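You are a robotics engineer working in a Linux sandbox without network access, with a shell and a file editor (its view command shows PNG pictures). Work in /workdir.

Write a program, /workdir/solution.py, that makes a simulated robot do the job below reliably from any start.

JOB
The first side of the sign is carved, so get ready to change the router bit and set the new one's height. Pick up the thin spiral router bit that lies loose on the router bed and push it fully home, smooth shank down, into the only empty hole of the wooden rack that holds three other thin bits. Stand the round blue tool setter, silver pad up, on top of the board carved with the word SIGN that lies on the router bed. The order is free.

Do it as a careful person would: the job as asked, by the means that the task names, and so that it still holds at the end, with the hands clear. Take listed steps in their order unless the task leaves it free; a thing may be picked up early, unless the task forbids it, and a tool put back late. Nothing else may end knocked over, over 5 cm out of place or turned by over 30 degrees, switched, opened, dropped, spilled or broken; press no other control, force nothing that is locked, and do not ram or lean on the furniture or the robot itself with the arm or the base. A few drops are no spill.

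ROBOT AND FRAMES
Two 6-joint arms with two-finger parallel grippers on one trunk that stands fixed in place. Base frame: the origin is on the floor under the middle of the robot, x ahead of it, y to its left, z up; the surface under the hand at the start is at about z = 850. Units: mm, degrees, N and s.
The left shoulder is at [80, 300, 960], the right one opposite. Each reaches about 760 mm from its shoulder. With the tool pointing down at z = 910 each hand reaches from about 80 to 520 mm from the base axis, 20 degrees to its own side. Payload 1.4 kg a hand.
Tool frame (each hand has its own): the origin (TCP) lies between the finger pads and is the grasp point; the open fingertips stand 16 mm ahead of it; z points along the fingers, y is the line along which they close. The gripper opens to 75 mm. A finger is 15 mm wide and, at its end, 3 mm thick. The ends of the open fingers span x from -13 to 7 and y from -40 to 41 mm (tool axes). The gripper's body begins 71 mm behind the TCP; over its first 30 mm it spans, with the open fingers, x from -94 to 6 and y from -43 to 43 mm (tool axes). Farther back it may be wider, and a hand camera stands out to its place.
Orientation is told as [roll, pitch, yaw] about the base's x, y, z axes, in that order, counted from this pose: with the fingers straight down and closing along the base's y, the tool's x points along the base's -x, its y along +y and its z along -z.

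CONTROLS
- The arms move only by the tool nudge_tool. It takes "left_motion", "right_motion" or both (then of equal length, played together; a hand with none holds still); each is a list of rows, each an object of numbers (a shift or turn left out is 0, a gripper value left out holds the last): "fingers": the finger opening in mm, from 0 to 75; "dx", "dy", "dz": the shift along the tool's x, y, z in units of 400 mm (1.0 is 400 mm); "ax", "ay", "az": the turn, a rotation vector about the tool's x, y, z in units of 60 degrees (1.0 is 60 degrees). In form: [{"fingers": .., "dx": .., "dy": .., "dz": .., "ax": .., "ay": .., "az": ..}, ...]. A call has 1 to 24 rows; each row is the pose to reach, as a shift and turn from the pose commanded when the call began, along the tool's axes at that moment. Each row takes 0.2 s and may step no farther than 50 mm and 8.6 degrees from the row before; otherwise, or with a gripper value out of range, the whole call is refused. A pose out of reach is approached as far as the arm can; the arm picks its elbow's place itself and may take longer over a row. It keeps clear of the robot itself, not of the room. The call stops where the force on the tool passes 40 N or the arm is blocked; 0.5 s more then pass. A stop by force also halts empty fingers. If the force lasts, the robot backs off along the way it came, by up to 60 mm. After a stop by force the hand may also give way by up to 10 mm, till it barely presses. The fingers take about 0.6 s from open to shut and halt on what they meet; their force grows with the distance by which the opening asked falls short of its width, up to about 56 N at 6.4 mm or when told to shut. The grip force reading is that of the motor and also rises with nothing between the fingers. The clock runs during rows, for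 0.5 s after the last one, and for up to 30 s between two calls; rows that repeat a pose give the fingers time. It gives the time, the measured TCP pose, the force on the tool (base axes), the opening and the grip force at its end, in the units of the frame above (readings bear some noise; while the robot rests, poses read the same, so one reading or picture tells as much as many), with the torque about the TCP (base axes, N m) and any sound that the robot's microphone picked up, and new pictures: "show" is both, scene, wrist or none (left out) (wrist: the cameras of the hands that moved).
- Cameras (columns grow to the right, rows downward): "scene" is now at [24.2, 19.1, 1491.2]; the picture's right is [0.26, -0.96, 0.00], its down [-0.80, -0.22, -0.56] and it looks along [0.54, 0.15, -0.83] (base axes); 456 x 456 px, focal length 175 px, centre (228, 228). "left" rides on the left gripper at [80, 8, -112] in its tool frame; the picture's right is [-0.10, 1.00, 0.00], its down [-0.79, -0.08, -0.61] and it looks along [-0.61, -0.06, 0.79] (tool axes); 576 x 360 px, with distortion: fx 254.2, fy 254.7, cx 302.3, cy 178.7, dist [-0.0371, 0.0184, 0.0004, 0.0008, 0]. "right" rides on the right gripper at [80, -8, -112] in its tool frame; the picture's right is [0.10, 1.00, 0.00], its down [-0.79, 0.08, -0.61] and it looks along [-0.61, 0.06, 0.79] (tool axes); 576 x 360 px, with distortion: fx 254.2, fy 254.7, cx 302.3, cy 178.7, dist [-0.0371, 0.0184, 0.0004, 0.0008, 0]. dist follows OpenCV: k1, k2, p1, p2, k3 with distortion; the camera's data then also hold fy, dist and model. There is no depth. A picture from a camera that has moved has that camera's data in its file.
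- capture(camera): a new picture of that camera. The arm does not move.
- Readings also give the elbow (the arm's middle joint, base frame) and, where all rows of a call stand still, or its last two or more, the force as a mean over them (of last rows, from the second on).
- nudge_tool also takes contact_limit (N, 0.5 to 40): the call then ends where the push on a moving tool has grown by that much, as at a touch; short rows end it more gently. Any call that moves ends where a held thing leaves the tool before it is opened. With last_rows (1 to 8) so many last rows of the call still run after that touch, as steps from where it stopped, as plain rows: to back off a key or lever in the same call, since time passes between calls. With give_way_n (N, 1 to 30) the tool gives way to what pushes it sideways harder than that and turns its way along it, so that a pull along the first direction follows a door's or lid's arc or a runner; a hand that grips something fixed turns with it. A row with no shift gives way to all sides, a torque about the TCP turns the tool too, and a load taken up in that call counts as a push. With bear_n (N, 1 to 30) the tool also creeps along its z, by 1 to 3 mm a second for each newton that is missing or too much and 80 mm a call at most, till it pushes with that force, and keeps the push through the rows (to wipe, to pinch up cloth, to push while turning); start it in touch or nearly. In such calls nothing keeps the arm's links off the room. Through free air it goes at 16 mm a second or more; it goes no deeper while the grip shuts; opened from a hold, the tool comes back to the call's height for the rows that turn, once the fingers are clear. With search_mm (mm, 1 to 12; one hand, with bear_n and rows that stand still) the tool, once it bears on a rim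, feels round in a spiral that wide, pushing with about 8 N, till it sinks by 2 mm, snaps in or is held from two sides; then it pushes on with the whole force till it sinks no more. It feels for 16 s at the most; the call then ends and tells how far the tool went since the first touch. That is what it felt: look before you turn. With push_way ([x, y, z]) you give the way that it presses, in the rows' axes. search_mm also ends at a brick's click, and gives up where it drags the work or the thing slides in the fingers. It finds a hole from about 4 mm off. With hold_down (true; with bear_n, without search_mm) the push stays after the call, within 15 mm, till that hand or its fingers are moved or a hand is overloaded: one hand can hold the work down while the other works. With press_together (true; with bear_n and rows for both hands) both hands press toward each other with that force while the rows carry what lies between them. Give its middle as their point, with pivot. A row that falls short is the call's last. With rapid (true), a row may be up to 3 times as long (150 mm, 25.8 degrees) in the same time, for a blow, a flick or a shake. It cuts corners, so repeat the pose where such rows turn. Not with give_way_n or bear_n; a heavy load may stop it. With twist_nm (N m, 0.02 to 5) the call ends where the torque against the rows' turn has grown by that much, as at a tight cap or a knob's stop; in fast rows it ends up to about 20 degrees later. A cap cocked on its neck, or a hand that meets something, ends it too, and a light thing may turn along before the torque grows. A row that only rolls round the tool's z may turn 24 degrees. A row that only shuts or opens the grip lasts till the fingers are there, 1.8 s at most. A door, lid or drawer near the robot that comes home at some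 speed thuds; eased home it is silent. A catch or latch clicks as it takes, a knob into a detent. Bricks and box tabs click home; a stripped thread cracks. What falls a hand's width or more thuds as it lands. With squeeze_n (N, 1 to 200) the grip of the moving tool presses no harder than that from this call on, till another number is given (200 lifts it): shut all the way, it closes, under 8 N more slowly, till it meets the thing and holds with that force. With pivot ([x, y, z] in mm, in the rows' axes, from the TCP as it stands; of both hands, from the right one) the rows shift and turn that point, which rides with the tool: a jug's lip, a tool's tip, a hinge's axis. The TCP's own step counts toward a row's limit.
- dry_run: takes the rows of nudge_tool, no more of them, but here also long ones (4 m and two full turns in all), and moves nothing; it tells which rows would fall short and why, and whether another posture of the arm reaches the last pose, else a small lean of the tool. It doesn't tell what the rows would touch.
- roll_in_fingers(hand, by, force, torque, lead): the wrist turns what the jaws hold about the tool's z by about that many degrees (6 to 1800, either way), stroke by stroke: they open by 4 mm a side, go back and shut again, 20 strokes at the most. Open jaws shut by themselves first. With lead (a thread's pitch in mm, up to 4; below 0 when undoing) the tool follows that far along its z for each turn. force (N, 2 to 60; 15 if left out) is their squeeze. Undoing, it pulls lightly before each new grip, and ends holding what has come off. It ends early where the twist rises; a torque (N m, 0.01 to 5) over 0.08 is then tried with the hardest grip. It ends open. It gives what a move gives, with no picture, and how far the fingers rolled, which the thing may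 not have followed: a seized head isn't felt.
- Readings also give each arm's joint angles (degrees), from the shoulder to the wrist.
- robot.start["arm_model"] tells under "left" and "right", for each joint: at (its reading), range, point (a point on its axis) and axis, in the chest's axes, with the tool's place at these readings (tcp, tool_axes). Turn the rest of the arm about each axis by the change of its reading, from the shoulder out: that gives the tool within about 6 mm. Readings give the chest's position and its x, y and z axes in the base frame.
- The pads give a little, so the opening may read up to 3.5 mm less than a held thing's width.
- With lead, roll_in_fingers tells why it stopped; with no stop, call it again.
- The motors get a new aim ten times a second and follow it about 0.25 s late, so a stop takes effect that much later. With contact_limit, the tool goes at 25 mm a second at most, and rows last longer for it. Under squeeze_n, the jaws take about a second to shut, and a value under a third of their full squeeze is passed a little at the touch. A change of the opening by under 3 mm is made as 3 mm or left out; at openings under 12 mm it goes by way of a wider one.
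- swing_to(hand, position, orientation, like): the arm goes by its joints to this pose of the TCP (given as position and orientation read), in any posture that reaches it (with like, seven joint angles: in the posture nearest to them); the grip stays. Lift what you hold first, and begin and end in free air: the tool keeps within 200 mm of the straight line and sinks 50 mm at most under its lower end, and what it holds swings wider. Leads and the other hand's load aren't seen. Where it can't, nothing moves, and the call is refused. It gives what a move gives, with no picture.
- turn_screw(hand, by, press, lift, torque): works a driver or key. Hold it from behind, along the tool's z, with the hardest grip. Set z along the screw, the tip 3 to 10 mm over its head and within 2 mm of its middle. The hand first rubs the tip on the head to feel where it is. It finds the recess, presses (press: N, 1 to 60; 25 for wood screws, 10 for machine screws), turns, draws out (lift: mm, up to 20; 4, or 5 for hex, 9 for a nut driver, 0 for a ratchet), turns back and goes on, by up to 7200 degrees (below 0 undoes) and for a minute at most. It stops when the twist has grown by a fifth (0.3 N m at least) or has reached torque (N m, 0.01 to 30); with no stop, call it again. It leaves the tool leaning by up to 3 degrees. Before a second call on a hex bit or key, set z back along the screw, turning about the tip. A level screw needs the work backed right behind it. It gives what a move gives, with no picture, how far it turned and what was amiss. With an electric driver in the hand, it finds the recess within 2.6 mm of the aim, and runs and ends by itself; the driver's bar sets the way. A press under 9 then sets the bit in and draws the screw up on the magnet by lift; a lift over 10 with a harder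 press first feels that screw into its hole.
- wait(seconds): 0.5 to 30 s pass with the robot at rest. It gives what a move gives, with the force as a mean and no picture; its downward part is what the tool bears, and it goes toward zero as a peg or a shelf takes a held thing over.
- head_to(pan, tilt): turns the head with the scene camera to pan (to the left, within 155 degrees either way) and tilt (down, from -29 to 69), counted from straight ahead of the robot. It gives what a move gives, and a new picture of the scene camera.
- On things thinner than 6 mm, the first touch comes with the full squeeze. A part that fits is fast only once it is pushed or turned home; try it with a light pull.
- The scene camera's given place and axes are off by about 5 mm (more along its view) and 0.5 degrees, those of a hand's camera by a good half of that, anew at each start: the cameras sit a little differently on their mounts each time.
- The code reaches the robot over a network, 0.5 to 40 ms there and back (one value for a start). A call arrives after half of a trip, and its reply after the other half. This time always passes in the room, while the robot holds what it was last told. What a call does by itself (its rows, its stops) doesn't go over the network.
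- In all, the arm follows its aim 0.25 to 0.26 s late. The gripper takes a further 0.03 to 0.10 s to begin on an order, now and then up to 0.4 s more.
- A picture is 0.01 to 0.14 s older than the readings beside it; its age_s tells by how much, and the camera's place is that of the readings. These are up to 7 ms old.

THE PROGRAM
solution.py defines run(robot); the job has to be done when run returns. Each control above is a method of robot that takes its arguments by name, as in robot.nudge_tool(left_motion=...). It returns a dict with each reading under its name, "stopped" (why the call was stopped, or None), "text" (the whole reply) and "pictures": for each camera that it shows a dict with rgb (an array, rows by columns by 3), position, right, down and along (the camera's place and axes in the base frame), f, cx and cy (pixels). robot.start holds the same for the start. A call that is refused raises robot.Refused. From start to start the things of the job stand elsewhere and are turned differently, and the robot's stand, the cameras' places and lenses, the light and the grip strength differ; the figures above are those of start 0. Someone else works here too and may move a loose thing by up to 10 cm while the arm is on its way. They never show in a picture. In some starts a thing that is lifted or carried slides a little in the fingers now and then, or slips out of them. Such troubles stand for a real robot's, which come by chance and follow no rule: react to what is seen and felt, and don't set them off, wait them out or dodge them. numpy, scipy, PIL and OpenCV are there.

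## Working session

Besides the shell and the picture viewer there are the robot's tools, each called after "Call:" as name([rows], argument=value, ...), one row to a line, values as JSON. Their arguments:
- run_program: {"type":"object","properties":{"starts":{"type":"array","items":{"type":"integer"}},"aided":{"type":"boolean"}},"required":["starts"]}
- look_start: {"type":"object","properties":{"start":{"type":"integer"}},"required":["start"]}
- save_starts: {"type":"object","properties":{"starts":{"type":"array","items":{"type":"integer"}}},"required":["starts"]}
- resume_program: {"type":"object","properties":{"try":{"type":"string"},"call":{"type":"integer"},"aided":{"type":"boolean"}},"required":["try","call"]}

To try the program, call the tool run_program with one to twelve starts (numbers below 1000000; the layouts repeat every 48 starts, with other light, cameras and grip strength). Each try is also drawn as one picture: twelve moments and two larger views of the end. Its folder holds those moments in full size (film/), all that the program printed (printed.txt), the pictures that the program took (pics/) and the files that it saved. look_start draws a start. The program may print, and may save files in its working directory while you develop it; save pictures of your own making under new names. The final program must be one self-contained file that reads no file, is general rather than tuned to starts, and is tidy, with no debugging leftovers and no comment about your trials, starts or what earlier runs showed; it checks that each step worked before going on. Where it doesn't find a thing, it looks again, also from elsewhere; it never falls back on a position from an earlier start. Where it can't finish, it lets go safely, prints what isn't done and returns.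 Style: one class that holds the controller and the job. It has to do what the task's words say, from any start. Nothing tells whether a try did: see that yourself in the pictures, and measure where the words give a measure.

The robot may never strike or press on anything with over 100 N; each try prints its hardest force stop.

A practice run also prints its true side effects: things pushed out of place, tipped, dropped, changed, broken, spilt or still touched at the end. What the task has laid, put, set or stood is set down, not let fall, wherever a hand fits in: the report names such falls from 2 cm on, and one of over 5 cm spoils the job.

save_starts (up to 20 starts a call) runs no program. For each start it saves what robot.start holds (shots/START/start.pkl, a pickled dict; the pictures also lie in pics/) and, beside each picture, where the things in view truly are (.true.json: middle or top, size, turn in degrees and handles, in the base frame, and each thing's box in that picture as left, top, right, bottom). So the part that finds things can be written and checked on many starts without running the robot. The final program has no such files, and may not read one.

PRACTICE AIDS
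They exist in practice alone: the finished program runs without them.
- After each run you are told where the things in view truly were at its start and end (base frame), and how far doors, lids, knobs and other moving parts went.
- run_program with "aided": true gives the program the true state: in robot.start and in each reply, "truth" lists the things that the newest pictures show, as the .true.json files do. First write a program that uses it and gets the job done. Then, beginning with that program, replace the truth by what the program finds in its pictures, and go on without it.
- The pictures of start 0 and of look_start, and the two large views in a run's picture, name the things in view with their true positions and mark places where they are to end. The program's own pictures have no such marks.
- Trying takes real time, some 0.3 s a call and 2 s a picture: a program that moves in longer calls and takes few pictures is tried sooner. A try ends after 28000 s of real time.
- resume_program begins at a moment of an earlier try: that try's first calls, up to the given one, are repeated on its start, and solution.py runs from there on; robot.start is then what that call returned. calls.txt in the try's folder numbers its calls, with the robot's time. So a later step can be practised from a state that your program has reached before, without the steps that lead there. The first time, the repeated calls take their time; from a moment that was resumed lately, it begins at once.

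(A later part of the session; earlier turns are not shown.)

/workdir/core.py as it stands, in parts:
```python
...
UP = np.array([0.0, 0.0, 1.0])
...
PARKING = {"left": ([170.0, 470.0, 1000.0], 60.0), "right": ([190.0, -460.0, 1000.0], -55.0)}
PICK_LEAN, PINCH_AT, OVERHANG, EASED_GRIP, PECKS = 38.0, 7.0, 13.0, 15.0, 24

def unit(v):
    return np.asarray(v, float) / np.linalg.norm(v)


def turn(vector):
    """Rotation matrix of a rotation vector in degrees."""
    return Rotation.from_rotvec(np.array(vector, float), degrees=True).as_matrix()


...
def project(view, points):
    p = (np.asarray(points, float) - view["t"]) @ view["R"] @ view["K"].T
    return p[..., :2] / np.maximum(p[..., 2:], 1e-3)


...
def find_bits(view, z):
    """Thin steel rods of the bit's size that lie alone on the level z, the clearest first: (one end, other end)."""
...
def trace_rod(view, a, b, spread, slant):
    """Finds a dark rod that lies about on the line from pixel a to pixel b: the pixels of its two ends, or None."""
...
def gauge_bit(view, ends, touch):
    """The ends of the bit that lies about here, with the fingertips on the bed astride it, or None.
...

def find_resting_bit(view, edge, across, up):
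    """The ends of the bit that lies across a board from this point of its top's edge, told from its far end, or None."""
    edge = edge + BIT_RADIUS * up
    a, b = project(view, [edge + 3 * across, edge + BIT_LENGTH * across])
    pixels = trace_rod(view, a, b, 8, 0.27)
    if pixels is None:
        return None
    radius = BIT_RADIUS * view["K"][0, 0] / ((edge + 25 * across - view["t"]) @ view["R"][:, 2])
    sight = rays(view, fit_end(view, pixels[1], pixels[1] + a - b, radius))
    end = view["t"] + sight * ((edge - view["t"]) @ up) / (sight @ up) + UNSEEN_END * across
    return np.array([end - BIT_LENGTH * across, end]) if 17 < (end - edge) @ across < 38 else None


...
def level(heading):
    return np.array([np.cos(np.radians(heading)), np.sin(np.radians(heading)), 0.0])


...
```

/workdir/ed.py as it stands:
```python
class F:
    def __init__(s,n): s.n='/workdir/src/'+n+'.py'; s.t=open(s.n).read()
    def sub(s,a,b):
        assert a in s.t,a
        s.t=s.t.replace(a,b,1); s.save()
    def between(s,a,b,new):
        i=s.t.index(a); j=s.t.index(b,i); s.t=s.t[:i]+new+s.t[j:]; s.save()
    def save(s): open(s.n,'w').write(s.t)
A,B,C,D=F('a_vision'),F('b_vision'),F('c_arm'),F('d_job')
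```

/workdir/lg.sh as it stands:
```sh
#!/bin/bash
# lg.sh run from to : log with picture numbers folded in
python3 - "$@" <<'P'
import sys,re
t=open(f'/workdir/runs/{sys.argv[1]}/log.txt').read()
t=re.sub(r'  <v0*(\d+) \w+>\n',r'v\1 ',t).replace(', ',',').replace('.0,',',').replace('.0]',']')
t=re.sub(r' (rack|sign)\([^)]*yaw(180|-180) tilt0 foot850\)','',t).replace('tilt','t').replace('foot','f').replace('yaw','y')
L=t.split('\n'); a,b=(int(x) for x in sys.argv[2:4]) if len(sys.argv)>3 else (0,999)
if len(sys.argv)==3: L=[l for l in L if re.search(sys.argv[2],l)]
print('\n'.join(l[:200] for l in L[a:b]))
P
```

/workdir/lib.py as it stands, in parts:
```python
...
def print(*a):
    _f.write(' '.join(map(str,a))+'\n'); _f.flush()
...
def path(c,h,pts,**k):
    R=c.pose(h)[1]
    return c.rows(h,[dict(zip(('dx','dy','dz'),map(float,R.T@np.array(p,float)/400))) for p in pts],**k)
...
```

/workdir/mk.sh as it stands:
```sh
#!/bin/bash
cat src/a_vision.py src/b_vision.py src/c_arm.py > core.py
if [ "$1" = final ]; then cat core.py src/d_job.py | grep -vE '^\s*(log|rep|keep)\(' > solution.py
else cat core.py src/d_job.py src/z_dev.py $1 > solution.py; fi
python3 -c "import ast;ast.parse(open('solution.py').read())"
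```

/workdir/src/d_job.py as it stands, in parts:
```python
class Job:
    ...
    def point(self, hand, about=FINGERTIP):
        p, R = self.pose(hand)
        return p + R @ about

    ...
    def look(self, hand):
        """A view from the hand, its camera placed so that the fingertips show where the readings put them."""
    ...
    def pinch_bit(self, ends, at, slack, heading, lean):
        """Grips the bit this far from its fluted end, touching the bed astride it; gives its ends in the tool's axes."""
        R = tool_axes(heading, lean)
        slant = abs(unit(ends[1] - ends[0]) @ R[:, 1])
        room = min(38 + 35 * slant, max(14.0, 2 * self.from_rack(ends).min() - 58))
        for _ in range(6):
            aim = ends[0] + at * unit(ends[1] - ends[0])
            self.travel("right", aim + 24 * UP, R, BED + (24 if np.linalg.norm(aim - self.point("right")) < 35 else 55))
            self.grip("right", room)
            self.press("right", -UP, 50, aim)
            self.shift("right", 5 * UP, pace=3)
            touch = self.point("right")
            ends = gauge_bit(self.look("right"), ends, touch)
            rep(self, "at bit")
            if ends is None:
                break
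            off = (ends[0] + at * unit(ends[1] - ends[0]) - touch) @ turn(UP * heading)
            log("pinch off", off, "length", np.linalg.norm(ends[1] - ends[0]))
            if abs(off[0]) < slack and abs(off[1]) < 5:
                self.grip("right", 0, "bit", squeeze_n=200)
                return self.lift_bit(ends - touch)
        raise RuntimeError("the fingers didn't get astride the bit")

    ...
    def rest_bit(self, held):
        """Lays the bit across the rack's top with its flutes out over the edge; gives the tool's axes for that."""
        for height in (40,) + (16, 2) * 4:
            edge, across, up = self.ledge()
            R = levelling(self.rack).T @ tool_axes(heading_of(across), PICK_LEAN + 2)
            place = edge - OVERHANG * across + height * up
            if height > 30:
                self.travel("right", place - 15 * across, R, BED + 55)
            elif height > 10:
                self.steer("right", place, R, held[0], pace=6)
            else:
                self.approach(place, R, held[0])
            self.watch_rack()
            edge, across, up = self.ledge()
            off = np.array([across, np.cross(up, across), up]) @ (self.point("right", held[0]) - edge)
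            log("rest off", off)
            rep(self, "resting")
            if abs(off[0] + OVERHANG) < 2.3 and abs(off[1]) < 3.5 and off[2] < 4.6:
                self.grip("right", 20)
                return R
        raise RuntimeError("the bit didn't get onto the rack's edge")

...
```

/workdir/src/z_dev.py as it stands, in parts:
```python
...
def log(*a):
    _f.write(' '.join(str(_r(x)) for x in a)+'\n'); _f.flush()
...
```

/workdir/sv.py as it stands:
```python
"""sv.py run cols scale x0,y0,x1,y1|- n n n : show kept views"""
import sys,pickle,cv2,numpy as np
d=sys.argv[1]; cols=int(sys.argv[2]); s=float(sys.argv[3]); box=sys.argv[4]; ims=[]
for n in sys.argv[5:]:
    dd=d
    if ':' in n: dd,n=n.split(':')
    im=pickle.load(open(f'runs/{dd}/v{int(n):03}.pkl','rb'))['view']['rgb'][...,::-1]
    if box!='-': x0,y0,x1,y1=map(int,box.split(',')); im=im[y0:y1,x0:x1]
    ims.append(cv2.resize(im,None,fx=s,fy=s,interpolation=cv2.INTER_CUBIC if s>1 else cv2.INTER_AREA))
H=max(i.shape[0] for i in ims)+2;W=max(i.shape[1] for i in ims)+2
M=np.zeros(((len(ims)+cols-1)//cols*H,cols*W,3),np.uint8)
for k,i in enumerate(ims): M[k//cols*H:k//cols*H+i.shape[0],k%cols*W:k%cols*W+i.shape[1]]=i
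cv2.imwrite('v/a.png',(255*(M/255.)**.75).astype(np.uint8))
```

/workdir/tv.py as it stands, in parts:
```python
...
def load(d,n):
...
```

```bash
cd /workdir && ./lg.sh 042_start42 '.' | grep -v refit | cut -c1-200 | head -90
```

```text
v1 rack places [[463,-267,870],[631.7,-76.2,870],[711.1,-272.9,870]]
range 0.969 149.035
v2 rack [[476.9,-271.1,867.1],[0.51,0.66,0.66,-0.05],[0.82,0.83,0.83,0.77],-0.043]
v3 search None [[466.4,-134.3,851.6],[595.2,-29.9,851.6]]
v4 close look [[450.7,-132.5,851.6,488.5,-133.7,851.6]]
flutes 0.607
v5 close look []
v6 close look []
v7 search [476.9,-271.1,847.1] []
v8 search [474.4,-221.3,850] []
v9 search [472,-361.3,850] []
v10 search [584.4,-223.2,850] []
v11 search [364.4,-219.4,850] []
v12 search [581.9,-363.2,850] []
v13 search [362,-359.4,850] []
v14 search [476.8,-81.3,850] []
v15 search [586.8,-83.3,850] []
v16 search [366.9,-79.4,850] [[494.9,-214.5,851.6]]
v17 close look []
v18 search [469.5,-501.3,850] []
v19 search [579.5,-503.2,850] []
v20 search [359.5,-499.4,850] []
v21 search [479.3,58.6,850] [[592.6,-79.2,851.6]]
v22 close look [[591.7,-96.9,851.6,592.9,-58.1,851.6]]
flutes -0.239
v23 close look []
v24 search [589.3,56.7,850] []
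v25 search [369.3,60.6,850] []
v26 search [481.7,198.6,850] []
v27 search [371.7,200.5,850] []
TROUBLE the loose bit is not to be seen
 [100s] trouble ft [343.9,153,959.7] [0.3,-27,59.7] w 0.0  bit(498,-208,851 y90 t90 f849)
rack places [[476.9,-271.1,867.1]]
range 0.896 149.856
v28 rack [[479.2,-271,868.7],[0.5,0.67,0.72,-0.02],[0.82,0.85,0.88,0.79],-0.044]
search None []
v29 search [479.2,-271,848.7] []
v30 search [474.4,-221.3,850] []
v31 search [472,-361.3,850] []
v32 search [584.4,-223.2,850] []
v33 search [364.4,-219.4,850] []
v34 search [581.9,-363.2,850] []
v35 search [362,-359.4,850] []
v36 search [476.8,-81.3,850] []
v37 search [586.8,-83.3,850] []
v38 search [366.9,-79.4,850] [[494.6,-214.1,851.6]]
v39 close look []
v40 search [469.5,-501.3,850] []
v41 search [579.5,-503.2,850] []
v42 search [359.5,-499.4,850] []
v43 search [479.3,58.6,850] [[588.7,-80.7,851.6]]
v44 close look [[591.3,-96.1,851.6,592.2,-57.1,851.6]]
flutes -0.497
v45 close look []
v46 search [589.3,56.7,850] []
v47 search [369.3,60.6,850] []
v48 search [481.7,198.6,850] []
v49 search [371.7,200.5,850] []
TROUBLE the loose bit is not to be seen
 [174s] trouble ft [344.3,153.2,949.9] [0.1,-26.1,59.6] w 0.0  bit(498,-208,851 y90 t90 f849)
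rack places [[479.2,-271,868.7]]
range 0.972 148.607
v50 rack [[479.6,-272.4,869.1],[0.52,0.65,0.71,-0.03],[0.79,0.83,0.79,0.83],-0.046]
search None []
v51 search [479.6,-272.4,849.1] []
v52 search [474.4,-221.3,850] []
v53 search [472,-361.3,850] []
v54 search [584.4,-223.2,850] []
v55 search [364.4,-219.4,850] []
v56 search [581.9,-363.2,850] []
v57 search [362,-359.4,850] []
v58 search [476.8,-81.3,850] []
v59 search [586.8,-83.3,850] []
v60 search [366.9,-79.4,850] [[495.4,-214.3,851.6]]
v61 close look []
v62 search [469.5,-501.3,850] []
v63 search [579.5,-503.2,850] []
v64 search [359.5,-499.4,850] []
v65 search [479.3,58.6,850] [[590.4,-79.2,851.6]]
v66 close look [[591.7,-97.2,851.6,591.9,-58.3,851.6]]
flutes 0.15
v67 close look []
v68 search [589.3,56.7,850] []
v69 search [369.3,60.6,850] []
v70 search [481.7,198.6,850] []
v71 search [371.7,200.5,850] []
TROUBLE the loose bit is not to be seen
 [247s] trouble ft [343.6,152.3,954.3] [0.1,-26.4,59.7] w 0.0  bit(498,-208,851 y90 t90 f849)
```

```bash
cd /workdir && python3 sv.py 042_start19 3 1 - 8 9 13 042_start42:2 042_start42:8 042_start42:16
```

```text
(no output)
```

View /workdir/v/a.png

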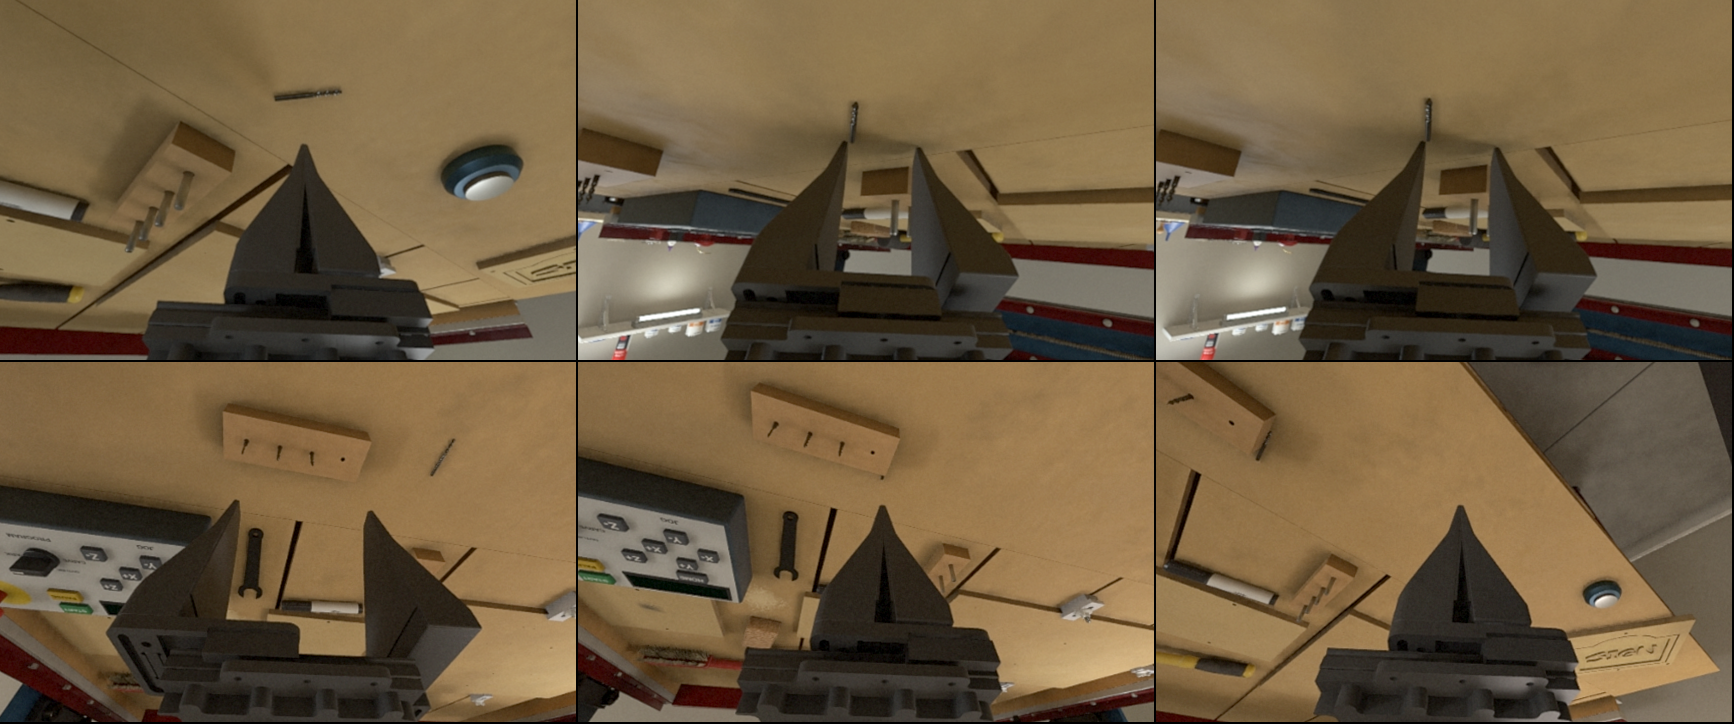

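```bash
cd /workdir && ./lg.sh 042_start25 'lying|pinch off|rest off|overhang|slid|TROUBLE|resting|dipped|pinched|refit' | cut -c1-190 | head -44; cat tv.py | head -20
```

```text
pinch off [-1.59,-2.16,1.64] length 37.872
lying [[5.47,-2.21,-6.86],[-23.23,-1.82,17.84]]
 [48s] pinched ft [408.1,-120.6,855.4] [1.1,-39.3,-3.5] w 1.1  bit(420,-127,852 y88 t90 f849)
v6 refit [[432,-266.4,872.8],[0.59,0.72,0.7,-0.02],[0.78,0.79,0.78,0.49],-0.046] [-1.37,-3.08]
rest off [-38.5,2.3,36.1]
 [54s] resting ft [383.1,-214.5,908.9] [2.9,-41.6,-4.5] w 1.1  bit(394,-218,904 y90 t87 f901)
v7 refit [[431.9,-267.5,872.2],[0.56,0.7,0.69,-0.08],[0.69,0.7,0.69,0.55],-0.036] [-1.07,-3.16]
rest off [-18.59,-1.46,13.6]
 [56s] resting ft [403.2,-218.8,886.2] [3.8,-40.7,-4.6] w 1.1  bit(414,-222,881 y90 t88 f879)
v8 refit [[432.3,-266.7,872.2],[0.33,0.58,0.62,-0.13],[0.45,0.45,0.57,0.3],-0.026] [-0.78,-3.01]
rest off [-13.06,-0.7,3.17]
 [72s] resting ft [410.2,-216.3,876.7] [6.4,-44.7,-5.8] w 1.1  bit(421,-220,872 y92 t84 f868) rack(431,-270,860 y179 t0 f850)
v9 refit [[432.4,-268.2,872.4],[0.17,0.47,0.57,-0.13],[0.49,0.4,0.4,0.26],-0.032] [-1.25,-2.97]
 [74s] dipped ft [399.7,-219.7,867] [5.5,-42.7,-5.2] w 20.2  bit(422,-220,871 y89 t90 f869) rack(431,-270,860 y179 t0 f850)
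overhang 8.342 tail 6.734 3.859 8.803
slid [-0.2,0.3,-0.1]
lying [[-11.1,3.6,-1.9],[-39.5,2.8,23.3]]
 [77s] pinched ft [399.5,-219.4,866.9] [5.5,-42.7,-5.2] w 1.4  bit(422,-223,871 y91 t90 f869) rack(431,-270,860 y179 t0 f850)
v10 refit [[433.1,-264.9,873.1],[0.61,0.74,0.71,-0],[0.81,0.78,0.74,0.58],-0.044] [-1.31,-3.08]
rest off [-21.5,-3.1,47.9]
 [81s] resting ft [385.3,-218.2,913.9] [3.7,-40.8,-5.1] w 1.4  bit(408,-223,917 y89 t92 f915) rack(431,-270,860 y179 t0 f850)
v11 refit [[432.3,-265.5,872.5],[0.48,0.69,0.69,-0.05],[0.71,0.71,0.67,0.46],-0.04] [-1.17,-3.2]
rest off [-9.47,1.96,25.12]
 [83s] resting ft [397.3,-213.1,891.1] [4.7,-42,-5.7] w 1.4  bit(408,-223,917 y89 t92 f915) rack(431,-270,860 y179 t0 f850)
v12 refit [[433.7,-268.6,871.4],[0.22,0.56,0.55,-0.02],[0.34,0.37,0.42,0.13],-0.033] [-0.57,-2.73]
rest off [-16.53,1.34,3.55]
 [93s] resting ft [393.9,-214.1,868.4] [4.4,-41.1,-5.2] w 1.4  bit(408,-223,917 y89 t92 f915) rack(431,-270,860 y179 t0 f850)
v13 refit [[432.3,-266.8,872.3],[0.39,0.59,0.58,-0.48],[0.54,0.56,0.61,-0.23],-0.037] [-1.28,-3.07]
rest off [-13.35,-0.76,8.94]
 [95s] resting ft [393.8,-215.8,874.7] [3.5,-39.9,-5.6] w 1.4  bit(408,-223,917 y89 t92 f915) rack(431,-270,860 y179 t0 f850)
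v14 refit [[432.7,-267,871.5],[0.28,0.49,0.58,-0.65],[0.35,0.32,0.35,-0.34],-0.031] [-0.59,-2.96]
rest off [-13.69,0.47,2.99]
 [102s] resting ft [394.8,-214.1,868.1] [4.2,-41.3,-5.9] w 1.4  bit(408,-223,917 y89 t92 f915) rack(431,-270,860 y179 t0 f850)
v15 refit [[432.6,-267,871.4],[0.23,0.5,0.55,-1.03],[0.11,0.18,0.2,-0.52],-0.022] [0.3,-3.03]
 [105s] dipped ft [394.8,-214.2,867.1] [4.2,-41.4,-5.9] w 20.4  bit(408,-223,917 y89 t92 f915) rack(431,-270,860 y179 t0 f850)
overhang 8.706 tail 11.628 0.886 8.873
slid [0.1,-0.11,0]
lying [[-14.5,1.1,1.1],[-42.8,1.3,26.5]]
 [107s] pinched ft [394.9,-214.3,867.1] [4.2,-41.4,-6] w 1.4  bit(418,-219,871 y89 t90 f869) rack(431,-270,860 y179 t0 f850)
v16 refit [[432.9,-266.2,873],[0.59,0.7,0.74,-0],[0.77,0.74,0.82,0.59],-0.045] [-1.23,-3.19]
rest off [-15.5,0.1,48.5]
 [111s] resting ft [386.4,-216.6,915.2] [3.6,-39.5,-5.2] w 1.4  bit(409,-220,918 y89 t92 f916) rack(431,-270,860 y179 t0 f850)
v17 refit [[432.5,-267.2,872.4],[0.46,0.65,0.67,-0.07],[0.69,0.71,0.72,0.41],-0.042] [-1.37,-3.2]
rest off [-9.57,3.12,22.65]
from core import *
import pickle,glob
np.set_printoptions(precision=1,suppress=True,linewidth=200)
def load(d,n):
    r=pickle.load(open(f'runs/{d}/v{n:03}.pkl' if n is not None else d,'rb')); w=r['view']; K=w['K']
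    v=make_view(dict(rgb=w['rgb'],f=K[0,0],fy=K[1,1],cx=K[0,2],cy=K[1,2],right=w['R'][:,0],down=w['R'][:,1],along=w['R'][:,2],position=w['t']))
    h=r['cam']; v['cam']=h; v['now']=r['now']; v['T']=r['truth']
    if h!='scene':
        v['fingertip']=w['fingertip']; v['hidden']=hand_mask(v['hue'].shape,w['fingertip'],.1 if h=='right' else -.1,r['now'][h+'_grip_width'])
        v['Rt']=Rotation.from_euler("xyz", r['now'][h + "_orientation"], degrees=True).as_matrix() @ TOOL_DOWN; v['ft']=np.array(r['now'][h+'_position'])+v['Rt']@FINGERTIP
    return v
```

```bash
cd /workdir && ./lg.sh 042_start30 'lying|pinch off|rest off|overhang|slid|TROUBLE|resting|dipped|pinched|at bit' | cut -c1-170 | head -44
```

```text
v5  [44s] at bit ft [471.9,-159.8,864.5] [0.8,-39.5,-1.1] w 38.0  bit(469,-180,852 y90 t90 f850)
pinch off [-21.74,-8.54,1.99] length 37.906
v6  [60s] at bit ft [450.2,-167.6,864.2] [0.2,-38.7,-0.4] w 38.0  bit(469,-180,852 y90 t90 f850)
pinch off [3,-0.49,1.64] length 38.083
v7  [80s] at bit ft [453.8,-167.5,864.4] [1.2,-40.5,-0.9] w 38.0  bit(469,-180,852 y90 t90 f850)
pinch off [0.46,-2.07,1.6] length 38.079
TROUBLE the bit is not in the fingers
v11  [112s] at bit ft [470.9,-148.6,864.2] [0.7,-39.4,-1.5] w 38.0  bit(470,-173,851 y88 t90 f849)
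pinch off [-21.18,-11.95,2.02] length 37.957
v12  [129s] at bit ft [450.4,-160.1,864.1] [0.5,-38.8,-1.5] w 38.0  bit(470,-173,851 y88 t90 f849)
pinch off [4.95,-2,1.61] length 37.951
v13  [147s] at bit ft [455.8,-162.5,864.5] [0.4,-39.2,-1.2] w 38.0  bit(470,-173,851 y88 t90 f849)
pinch off [-0.87,0.16,1.6] length 38.031
lying [[5.08,0.42,-6.2],[-24.38,-0.9,17.81]]
 [149s] pinched ft [456.1,-161.2,863.6] [0.7,-39.5,-1.2] w 1.2  bit(470,-173,852 y87 t90 f849)
rest off [-25.3,0.9,30.1]
 [154s] resting ft [444.8,-266.6,914.8] [4.3,-45.8,-4.6] w 1.2  bit(458,-270,897 y105 t97 f892)
rest off [-16.14,1.36,14.98]
 [156s] resting ft [454.7,-265.7,899.4] [4.7,-44.3,-3.4] w 1.2  bit(468,-269,882 y109 t99 f877)
rest off [-10.08,0.97,2.91]
 [166s] resting ft [461,-266.3,887.3] [5.1,-46.1,-3.7] w 1.2  bit(475,-269,871 y90 t90 f869)
rest off [-20.26,-0.63,3.92]
 [168s] resting ft [450.9,-267.5,886.9] [4.4,-42.1,-3.4] w 1.2  bit(464,-270,872 y91 t90 f869)
rest off [-11.65,-0.81,3.05]
 [175s] resting ft [459,-266.7,886.6] [4.6,-44.1,-3.9] w 1.2  bit(472,-271,872 y86 t89 f869)
 [177s] dipped ft [459,-266.8,886] [4.6,-44.2,-4] w 20.3  bit(472,-271,871 y89 t90 f869)
overhang 5.026 tail -0.816 0.416 0.701
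slid [0,-0.17,-0.2]
lying [[0.04,0.59,-1.2],[-28.82,0.84,23.52]]
 [180s] pinched ft [459,-267,885.8] [4.7,-44.2,-4] w 1.4  bit(472,-271,871 y90 t90 f869)
rest off [-29.9,-1.8,40.7]
 [184s] resting ft [432.1,-267.4,924.8] [4.7,-43.8,-3.8] w 1.4  bit(446,-272,910 y90 t90 f908)
rest off [-16.64,0.43,18.04]
 [186s] resting ft [446.9,-265.1,902.1] [4.7,-43.7,-3.2] w 1.4  bit(460,-269,888 y91 t90 f885)
rest off [-11.06,1.66,2.28]
 [193s] resting ft [451.9,-263.6,886.7] [4.3,-44.1,-3] w 1.4  bit(465,-268,872 y90 t90 f870)
 [195s] dipped ft [451.6,-264.3,885.5] [4.3,-44.2,-3] w 20.3  bit(466,-270,871 y90 t90 f869)
overhang 12.952 tail -1.624 -0.849 1.381
 [211s] dipped ft [454,-265.4,880.9] [4.6,-44.9,-3.4] w 20.3  bit(466,-270,871 y90 t90 f869)
overhang 13.147 tail -3.523 -0.078 5.632
slid [-0,0.07,-0.1]
lying [[-1.09,-0.1,-6.64],[-29.85,-0.54,18.2]]
 [213s] pinched ft [454,-265.3,880.7] [4.5,-44.9,-3.4] w 1.4  bit(466,-269,871 y90 t90 f869)
```

```bash
cd /workdir && cat > /tmp/t.py <<'EOF'
import sys; sys.path.insert(0,'/workdir')
from tv import *
import time
cases=[('042_start19',9,[[539.8,-85,851.6],[574.9,-107,851.6]]),('042_start19',13,[[541.7,-86.7,851.6],[576.9,-109.6,851.6]]),('042_start19',5,[[467,-178.5,851.6],[506.1,-174.9,851.6]])]
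for d,n,e in cases:
    v=load(d,n); e=np.array(e); touch=v['ft']
    print(d,n,'gauge',gauge_bit(v,e,touch),'find',[(x-touch).round(1).tolist() for x in find_bits(v,touch[2])])
    ends=np.column_stack([e[:,:2],[touch[2]]*2]); a,b=project(v,ends); print(a,b)
    for sp in (22,40,60):
        t=time.time(); print(sp,trace_rod(v,a-12*unit(b-a),b+12*unit(b-a),sp,.27),trace_rod(v,a-26*unit(b-a),b+12*unit(b-a),sp,.27),round(time.time()-t,2))
EOF
python3 /tmp/t.py
```

```text
042_start19 9 gauge None find [[[-42.4, 10.4, 1.6], [-15.8, -8.9, 1.6]], [[50.0, -4.3, 1.6], [51.1, -44.6, 1.6]]]
[305.4 137.6] [300.2 161. ]
22 [[324.9 166.6]
 [325.4 178.5]] [[326.1 165.8]
 [326.3 178.7]] 0.08
40 [[341.4 146.2]
 [336.8 181. ]] [[279.7 105.3]
 [262.7 164.5]] 0.14
60 [[341.4 146.2]
 [336.8 181. ]] [[279.7 105.3]
 [262.7 164.5]] 0.2
042_start19 13 gauge None find [[[-45.6, 11.5, 1.6], [-21.7, -5.8, 1.6]], [[45.4, -2.8, 1.6], [47.8, -43.4, 1.6]]]
[303.6 136.9] [299.  160.6]
22 None [[325.6 164.6]
 [326.5 178. ]] 0.08
40 [[275.  119.1]
 [262.9 165.6]] [[275.2 104.9]
 [263.4 165.7]] 0.14
60 [[275.  119.1]
 [262.9 165.6]] [[275.2 104.9]
 [263.4 165.7]] 0.21
042_start19 5 gauge None find [[[26.7, 96.2, 1.6], [69.7, 80.7, 1.6]]]
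[304.2 137.3] [299.5 159.1]
22 None None 0.07
40 [[341.2 146.3]
 [337.1 179.2]] [[341.9 146.5]
 [336.9 179.2]] 0.13
60 [[341.2 146.3]
 [337.1 179.2]] [[341.9 146.5]
 [336.9 179.2]] 0.21
```

```bash
cd /workdir && cat > /tmp/t.py <<'EOF'
import glob,re,sys,pickle
sys.path.insert(0,'/workdir')
from tv import *
fl=lambda l:[float(x) for x in re.findall(r'-?\d+\.?\d*',l)]
rows=[]
for d in sorted(glob.glob('runs/03[4-9]*')+glob.glob('runs/04*')):
    try: L=open(d+'/log.txt').read().split('\n')
    except: continue
    last=None;n=0
    for l in L:
        m=re.search(r'<v(\d+) right',l)
        if m: n=int(m.group(1))
        if l.startswith('close look') and len(fl(l))>=6: last=(n,np.array(fl(l)[:6]).reshape(2,3))
        if 'at bit' in l: ft=np.array(fl(l.split('ft')[1])[:3]); yaw=fl(l.split('ft')[1])[5]
        if l.startswith('TROUBLE'): last=None
        if l.startswith('pinch off') and last:
            n0,e=last; last=None
            w=pickle.load(open(f'{d}/v{n0:03}.pkl','rb'))['view']
            if (e[1]-e[0])@level(yaw)<0: e=e[::-1]
            real=ft+turn(UP*yaw)@np.array(fl(l)[:3]); ln=np.linalg.norm(e[1]-e[0]); out=[]
            for p in (0,.5,.8,1):
                ee=w['t']+(e-w['t'])*(38/ln)**p; aim=ee.mean(0)-12*unit(ee[1]-ee[0])
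                out+=list(((real-aim)@turn(UP*yaw))[:2])
            rows.append([ln,ft[2]]+out)
R=np.array(rows); print(len(R),R.mean(0),R.std(0),np.abs(R).max(0),np.corrcoef(R[:,0],R[:,1])[0,1],sep='\n')
EOF
python3 /tmp/t.py
```

```text
92
[ 38.  854.   -2.9  -0.5  -2.7  -0.4  -2.6  -0.4  -2.5  -0.4]
[1.1 6.1 8.2 3.5 8.  3.6 8.  3.7 8.  3.7]
[ 42.  865.2  27.5  12.9  31.4  14.1  33.8  14.8  35.3  15.2]
0.4259027601984479
```

```bash
cd /workdir && cat > /tmp/e.py <<'EOF'
import sys; sys.path.insert(0,'/workdir')
from ed import *
B.sub('''def find_resting_bit(''','''def find_bit_near(view, ends, z):
    """The ends, in the same order, of a bit that lies near these on the level z and points the same way, or None."""
    for found in find_bits(view, z):
        cosine = unit(found[1] - found[0]) @ unit(ends[1] - ends[0])
        if abs(cosine) > 0.9 and np.linalg.norm((found - ends).mean(0)[:2]) < 55:
            return found if cosine > 0 else found[::-1]
    return None


def find_resting_bit(''')
D.sub('''            touch = self.point("right")
            ends = gauge_bit(self.look("right"), ends, touch)
''','''            view, touch = self.look("right"), self.point("right")
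            gauged = gauge_bit(view, ends, touch)
            ends = find_bit_near(view, ends, touch[2]) if gauged is None else gauged
''')
D.sub('''            if abs(off[0] + OVERHANG) < 2.3 and''','''            if -2.0 < off[0] + OVERHANG < 2.8 and''')
A.sub('38.0, 7.0, 13.0, 15.0, 24','38.0, 7.0, 14.0, 15.0, 24')
EOF
python3 /tmp/e.py; ./mk.sh
```

```text
(no output)
```

Call:
run_program(starts=[19,42,34,5,44,45], aided=true)

```text
start 19: the program ran to its end; ended at 359 s after 332 calls; force stops 0; side effects: none; picture: runs/043_start19/film.png
truly, at the start (base frame, mm): spiral router bit middle [469.0, -180.0, 852.0], turned 90.0 degrees; front bit rack hole top [480.0, -278.0, 854.0], turned 180.0 degrees; tool setter middle [476.0, 45.0, 858.0], turned 101.0 degrees; carved sign middle [433.0, 386.0, 856.0], turned -175.0 degrees; engraving router bit middle [480.0, -306.0, 873.0], turned 180.0 degrees; bit rack middle [480.0, -320.0, 860.0], turned 180.0 degrees; ball-nose router bit middle [480.0, -334.0, 873.0], turned 180.0 degrees; tool setter pad middle [476.0, 45.0, 868.0], slid to -0.0 (shut 0.0, open 3.0); forward jog key middle [620.0, -453.0, 903.0], slid to -0.0 (shut 0.0, open 3.0); locating pin middle [610.0, -125.0, 876.0], turned -90.0 degrees; collet spanner middle [673.0, -348.0, 852.0], turned 0.0 degrees; hold-down clamp middle [661.0, 171.0, 860.0], turned 91.0 degrees; locating pin middle [640.0, -125.0, 876.0], turned -90.0 degrees; down jog key middle [616.0, -508.0, 903.0], slid to -0.0 (shut 0.0, open 3.0); pin block middle [655.0, -125.0, 860.0], turned -90.0 degrees; locating pin middle [670.0, -125.0, 876.0], turned -90.0 degrees
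truly, at the end (base frame, mm): front bit rack hole top [480.0, -279.0, 854.0], turned -180.0 degrees; tool setter middle [437.0, 386.0, 870.0], turned 148.0 degrees; carved sign middle [433.0, 386.0, 856.0], turned -175.0 degrees; tool setter pad middle [437.0, 386.0, 880.0], slid to -0.0 (shut 0.0, open 3.0); fine router bit middle [481.0, -363.0, 873.0], turned -180.0 degrees; ball-nose router bit middle [480.0, -335.0, 873.0], turned -180.0 degrees; engraving router bit middle [480.0, -307.0, 873.0], turned -180.0 degrees; bit rack middle [480.0, -321.0, 860.0], turned -180.0 degrees; down jog key middle [616.0, -508.0, 903.0], slid to -0.0 (shut 0.0, open 3.0); forward jog key middle [620.0, -453.0, 903.0], slid to -0.0 (shut 0.0, open 3.0)
truly, parts that move: tool setter pad slides from 0 (shut) to 3 (open) mm: -0 at the start, -0 to -0 on the way, -0 at the end; forward jog key slides from 0 (shut) to 3 (open) mm: -0 at the start, -0 to -0 on the way, -0 at the end; down jog key slides from 0 (shut) to 3 (open) mm: -0 at the start, -0 to -0 on the way, -0 at the end; program dial turns from 0 (shut) to 180 (open) degrees: 180 at the start, 180 to 180 on the way, 180 at the end; left jog key slides from 0 (shut) to 3 (open) mm: -0 at the start, -0 to -0 on the way, -0 at the end; back jog key slides from 0 (shut) to 3 (open) mm: -0 at the start, -0 to -0 on the way, -0 at the end; home key slides from 0 (shut) to 3 (open) mm: -0 at the start, -0 to -0 on the way, -0 at the end; right jog key slides from 0 (shut) to 3 (open) mm: -0 at the start, -0 to -0 on the way, -0 at the end

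start 42: the program ran to its end; ended at 279 s after 251 calls; force stops 0; side effects: none; picture: runs/043_start42/film.png
truly, at the start (base frame, mm): spiral router bit middle [469.0, -130.0, 852.0], turned 90.0 degrees; front bit rack hole top [480.0, -228.0, 854.0], turned 180.0 degrees; tool setter middle [377.0, 244.0, 858.0], turned -100.0 degrees; carved sign middle [438.0, 453.0, 856.0], turned 153.0 degrees; tool setter pad middle [377.0, 244.0, 868.0], slid to -0.0 (shut 0.0, open 3.0); fine router bit middle [480.0, -312.0, 873.0], turned 180.0 degrees; ball-nose router bit middle [480.0, -284.0, 873.0], turned 180.0 degrees; bit rack middle [480.0, -270.0, 860.0], turned 180.0 degrees; engraving router bit middle [480.0, -256.0, 873.0], turned 180.0 degrees; down jog key middle [616.0, -458.0, 903.0], slid to -0.0 (shut 0.0, open 3.0); hold-down clamp middle [661.0, 221.0, 860.0], turned 91.0 degrees; right jog key middle [645.0, -430.0, 903.0], slid to -0.0 (shut 0.0, open 3.0); collet spanner middle [673.0, -298.0, 852.0], turned 0.0 degrees; back jog key middle [670.0, -403.0, 903.0], slid to -0.0 (shut 0.0, open 3.0); locating pin middle [610.0, -75.0, 876.0], turned -90.0 degrees; up jog key middle [672.0, -458.0, 903.0], slid to -0.0 (shut 0.0, open 3.0)
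truly, at the end (base frame, mm): front bit rack hole top [482.0, -229.0, 854.0], turned 179.0 degrees; tool setter middle [438.0, 459.0, 870.0], turned -65.0 degrees; carved sign middle [438.0, 454.0, 856.0], turned 153.0 degrees; tool setter pad middle [438.0, 459.0, 880.0], slid to -0.0 (shut 0.0, open 3.0); fine router bit middle [481.0, -313.0, 873.0], turned 179.0 degrees; ball-nose router bit middle [481.0, -285.0, 873.0], turned 179.0 degrees; bit rack middle [481.0, -271.0, 860.0], turned 179.0 degrees; down jog key middle [616.0, -458.0, 903.0], slid to -0.0 (shut 0.0, open 3.0); forward jog key middle [620.0, -403.0, 903.0], slid to -0.0 (shut 0.0, open 3.0)
truly, parts that move: tool setter pad slides from 0 (shut) to 3 (open) mm: -0 at the start, -0 to -0 on the way, -0 at the end; down jog key slides from 0 (shut) to 3 (open) mm: -0 at the start, -0 to -0 on the way, -0 at the end; right jog key slides from 0 (shut) to 3 (open) mm: -0 at the start, -0 to -0 on the way, -0 at the end; back jog key slides from 0 (shut) to 3 (open) mm: -0 at the start, -0 to -0 on the way, -0 at the end; up jog key slides from 0 (shut) to 3 (open) mm: -0 at the start, -0 to -0 on the way, -0 at the end; home key slides from 0 (shut) to 3 (open) mm: -0 at the start, -0 to -0 on the way, -0 at the end; program dial turns from 0 (shut) to 180 (open) degrees: 180 at the start, 180 to 180 on the way, 180 at the end; forward jog key slides from 0 (shut) to 3 (open) mm: -0 at the start, -0 to -0 on the way, -0 at the end

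start 34: the program ran to its end; ended at 493 s after 447 calls; force stops 0; side effects: none; picture: runs/043_start34/film.png
truly, at the start (base frame, mm): spiral router bit middle [619.0, -130.0, 852.0], turned 90.0 degrees; front bit rack hole top [630.0, -228.0, 854.0], turned 180.0 degrees; tool setter middle [512.0, 120.0, 858.0], turned 145.0 degrees; carved sign middle [589.0, 368.0, 856.0], turned 57.0 degrees; tool setter pad middle [512.0, 120.0, 868.0], slid to -0.0 (shut 0.0, open 3.0); bit rack middle [630.0, -270.0, 860.0], turned 180.0 degrees; hold-down clamp middle [811.0, 221.0, 860.0], turned 91.0 degrees; collet spanner middle [823.0, -298.0, 852.0], turned 0.0 degrees; program dial middle [785.0, -515.0, 909.0], turned to 180.0 degrees (shut 0.0, open 180.0)
truly, at the end (base frame, mm): front bit rack hole top [630.0, -229.0, 854.0], turned -180.0 degrees; tool setter middle [593.0, 364.0, 870.0], turned 177.0 degrees; carved sign middle [588.0, 368.0, 856.0], turned 56.0 degrees
truly, parts that move: tool setter pad slides from 0 (shut) to 3 (open) mm: -0 at the start, -0 to -0 on the way, -0 at the end; program dial turns from 0 (shut) to 180 (open) degrees: 180 at the start, 180 to 180 on the way, 180 at the end; power switch turns from 0 (shut) to 90 (open) degrees: 0 at the start, 0 to 0 on the way, 0 at the end; emergency stop button slides from 0 (shut) to 8 (open) mm: 0 at the start, 0 to 0 on the way, 0 at the end; forward jog key slides from 0 (shut) to 3 (open) mm: -0 at the start, -0 to -0 on the way, -0 at the end; down jog key slides from 0 (shut) to 3 (open) mm: -0 at the start, -0 to -0 on the way, -0 at the end; right jog key slides from 0 (shut) to 3 (open) mm: -0 at the start, -0 to -0 on the way, -0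 at the end; up jog key slides from 0 (shut) to 3 (open) mm: -0 at the start, -0 to -0 on the way, -0 at the end

start 5: the program ran to its end; ended at 314 s after 283 calls; force stops 0; side effects: none; picture: runs/043_start5/film.png
truly, at the start (base frame, mm): front bit rack hole top [580.0, -278.0, 854.0], turned 180.0 degrees; tool setter middle [585.0, 99.0, 858.0], turned 4.0 degrees; carved sign middle [622.0, 383.0, 856.0], turned 147.0 degrees; bit rack middle [580.0, -320.0, 860.0], turned 180.0 degrees; tool setter pad middle [585.0, 99.0, 868.0], slid to -0.0 (shut 0.0, open 3.0); collet spanner middle [773.0, -348.0, 852.0], turned 0.0 degrees; hold-down clamp middle [761.0, 171.0, 860.0], turned 91.0 degrees; pin block middle [755.0, -125.0, 860.0], turned -90.0 degrees; program dial middle [735.0, -565.0, 909.0], turned to 180.0 degrees (shut 0.0, open 180.0)
truly, at the end (base frame, mm): front bit rack hole top [582.0, -279.0, 854.0], turned 179.0 degrees; tool setter middle [626.0, 379.0, 870.0], turned 33.0 degrees; carved sign middle [622.0, 386.0, 856.0], turned 148.0 degrees; fine router bit middle [581.0, -363.0, 873.0], turned 179.0 degrees; ball-nose router bit middle [581.0, -335.0, 873.0], turned 179.0 degrees; bit rack middle [582.0, -321.0, 860.0], turned 179.0 degrees; engraving router bit middle [582.0, -307.0, 873.0], turned 179.0 degrees
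truly, parts that move: tool setter pad slides from 0 (shut) to 3 (open) mm: -0 at the start, -0 to -0 on the way, -0 at the end; program dial turns from 0 (shut) to 180 (open) degrees: 180 at the start, 180 to 180 on the way, 180 at the end; home key slides from 0 (shut) to 3 (open) mm: -0 at the start, -0 to -0 on the way, -0 at the end; pause key slides from 0 (shut) to 3 (open) mm: -0 at the start, -0 to -0 on the way, -0 at the end; power switch turns from 0 (shut) to 90 (open) degrees: 0 at the start, 0 to 0 on the way, 0 at the end; start key slides from 0 (shut) to 3 (open) mm: -0 at the start, -0 to -0 on the way, -0 at the end; emergency stop button slides from 0 (shut) to 8 (open) mm: 0 at the start, 0 to 0 on the way, 0 at the end; forward jog key slides from 0 (shut) to 3 (open) mm: -0 at the start, -0 to -0 on the way, -0 at the end

start 44: the program ran to its end; ended at 305 s after 279 calls; force stops 0; side effects: none; picture: runs/043_start44/film.png
truly, at the start (base frame, mm): spiral router bit middle [469.0, -130.0, 852.0], turned 90.0 degrees; front bit rack hole top [480.0, -228.0, 854.0], turned 180.0 degrees; tool setter middle [434.0, 81.0, 858.0], turned 163.0 degrees; carved sign middle [553.0, 485.0, 856.0], turned -73.0 degrees; fine router bit middle [480.0, -312.0, 873.0], turned 180.0 degrees; ball-nose router bit middle [480.0, -284.0, 873.0], turned 180.0 degrees; bit rack middle [480.0, -270.0, 860.0], turned 180.0 degrees; engraving router bit middle [480.0, -256.0, 873.0], turned 180.0 degrees; tool setter pad middle [434.0, 81.0, 868.0], slid to -0.0 (shut 0.0, open 3.0); down jog key middle [616.0, -458.0, 903.0], slid to -0.0 (shut 0.0, open 3.0); hold-down clamp middle [661.0, 221.0, 860.0], turned 91.0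 degrees; collet spanner middle [673.0, -298.0, 852.0], turned 0.0 degrees; locating pin middle [610.0, -75.0, 876.0], turned -90.0 degrees; program dial middle [635.0, -515.0, 909.0], turned to 180.0 degrees (shut 0.0, open 180.0); locating pin middle [640.0, -75.0, 876.0], turned -90.0 degrees; pin block middle [655.0, -75.0, 860.0], turned -90.0 degrees
truly, at the end (base frame, mm): front bit rack hole top [480.0, -229.0, 854.0], turned -180.0 degrees; tool setter middle [561.0, 480.0, 870.0], turned -150.0 degrees; carved sign middle [553.0, 485.0, 856.0], turned -73.0 degrees; fine router bit middle [480.0, -313.0, 873.0], turned -180.0 degrees; bit rack middle [480.0, -271.0, 860.0], turned -180.0 degrees; tool setter pad middle [561.0, 480.0, 880.0], slid to -0.0 (shut 0.0, open 3.0); down jog key middle [616.0, -458.0, 903.0], slid to -0.0 (shut 0.0, open 3.0); forward jog key middle [620.0, -403.0, 903.0], slid to -0.0 (shut 0.0, open 3.0)
truly, parts that move: tool setter pad slides from 0 (shut) to 3 (open) mm: -0 at the start, -0 to -0 on the way, -0 at the end; down jog key slides from 0 (shut) to 3 (open) mm: -0 at the start, -0 to -0 on the way, -0 at the end; program dial turns from 0 (shut) to 180 (open) degrees: 180 at the start, 180 to 180 on the way, 180 at the end; forward jog key slides from 0 (shut) to 3 (open) mm: -0 at the start, -0 to -0 on the way, -0 at the end; home key slides from 0 (shut) to 3 (open) mm: -0 at the start, -0 to -0 on the way, -0 at the end; right jog key slides from 0 (shut) to 3 (open) mm: -0 at the start, -0 to -0 on the way, -0 at the end; up jog key slides from 0 (shut) to 3 (open) mm: -0 at the start, -0 to -0 on the way, -0 at the end; left jog key slides from 0 (shut) to 3 (open) mm: -0 at the start, -0 to -0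 on the way, -0 at the end

start 45: the program ran to its end; ended at 452 s after 410 calls; force stops 0; side effects: none; picture: runs/043_start45/film.png
truly, at the start (base frame, mm): front bit rack hole top [530.0, -228.0, 854.0], turned 180.0 degrees; tool setter middle [607.0, 145.0, 858.0], turned -141.0 degrees; carved sign middle [457.0, 344.0, 856.0], turned 4.0 degrees; ball-nose router bit middle [530.0, -284.0, 873.0], turned 180.0 degrees; bit rack middle [530.0, -270.0, 860.0], turned 180.0 degrees; engraving router bit middle [530.0, -256.0, 873.0], turned 180.0 degrees; tool setter pad middle [607.0, 145.0, 868.0], slid to -0.0 (shut 0.0, open 3.0); down jog key middle [666.0, -458.0, 903.0], slid to -0.0 (shut 0.0, open 3.0); hold-down clamp middle [711.0, 221.0, 860.0], turned 91.0 degrees; collet spanner middle [723.0, -298.0, 852.0], turned 0.0 degrees; locating pin middle [660.0, -75.0, 876.0], turned -90.0 degrees; program dial middle [685.0, -515.0, 909.0], turned to 180.0 degrees (shut 0.0, open 180.0); up jog key middle [722.0, -458.0, 903.0], slid to -0.0 (shut 0.0, open 3.0); home key middle [749.0, -403.0, 903.0], slid to -0.0 (shut 0.0, open 3.0); locating pin middle [690.0, -75.0, 876.0], turned -90.0 degrees; pin block middle [705.0, -75.0, 860.0], turned -90.0 degrees
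truly, at the end (base frame, mm): front bit rack hole top [529.0, -229.0, 854.0], turned -179.0 degrees; tool setter middle [460.0, 345.0, 870.0], turned -118.0 degrees; carved sign middle [457.0, 344.0, 856.0], turned 4.0 degrees; tool setter pad middle [460.0, 345.0, 880.0], slid to -0.0 (shut 0.0, open 3.0); bit rack middle [530.0, -271.0, 860.0], turned -179.0 degrees
truly, parts that move: tool setter pad slides from 0 (shut) to 3 (open) mm: -0 at the start, -0 to -0 on the way, -0 at the end; down jog key slides from 0 (shut) to 3 (open) mm: -0 at the start, -0 to -0 on the way, -0 at the end; program dial turns from 0 (shut) to 180 (open) degrees: 180 at the start, 180 to 180 on the way, 180 at the end; up jog key slides from 0 (shut) to 3 (open) mm: -0 at the start, -0 to -0 on the way, -0 at the end; home key slides from 0 (shut) to 3 (open) mm: -0 at the start, -0 to -0 on the way, -0 at the end; power switch turns from 0 (shut) to 90 (open) degrees: 0 at the start, 0 to 0 on the way, 0 at the end; forward jog key slides from 0 (shut) to 3 (open) mm: -0 at the start, -0 to -0 on the way, -0 at the end; right jog key slides from 0 (shut) to 3 (open) mm: -0 at the start, -0 to -0 on the way, -0 at the end
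```

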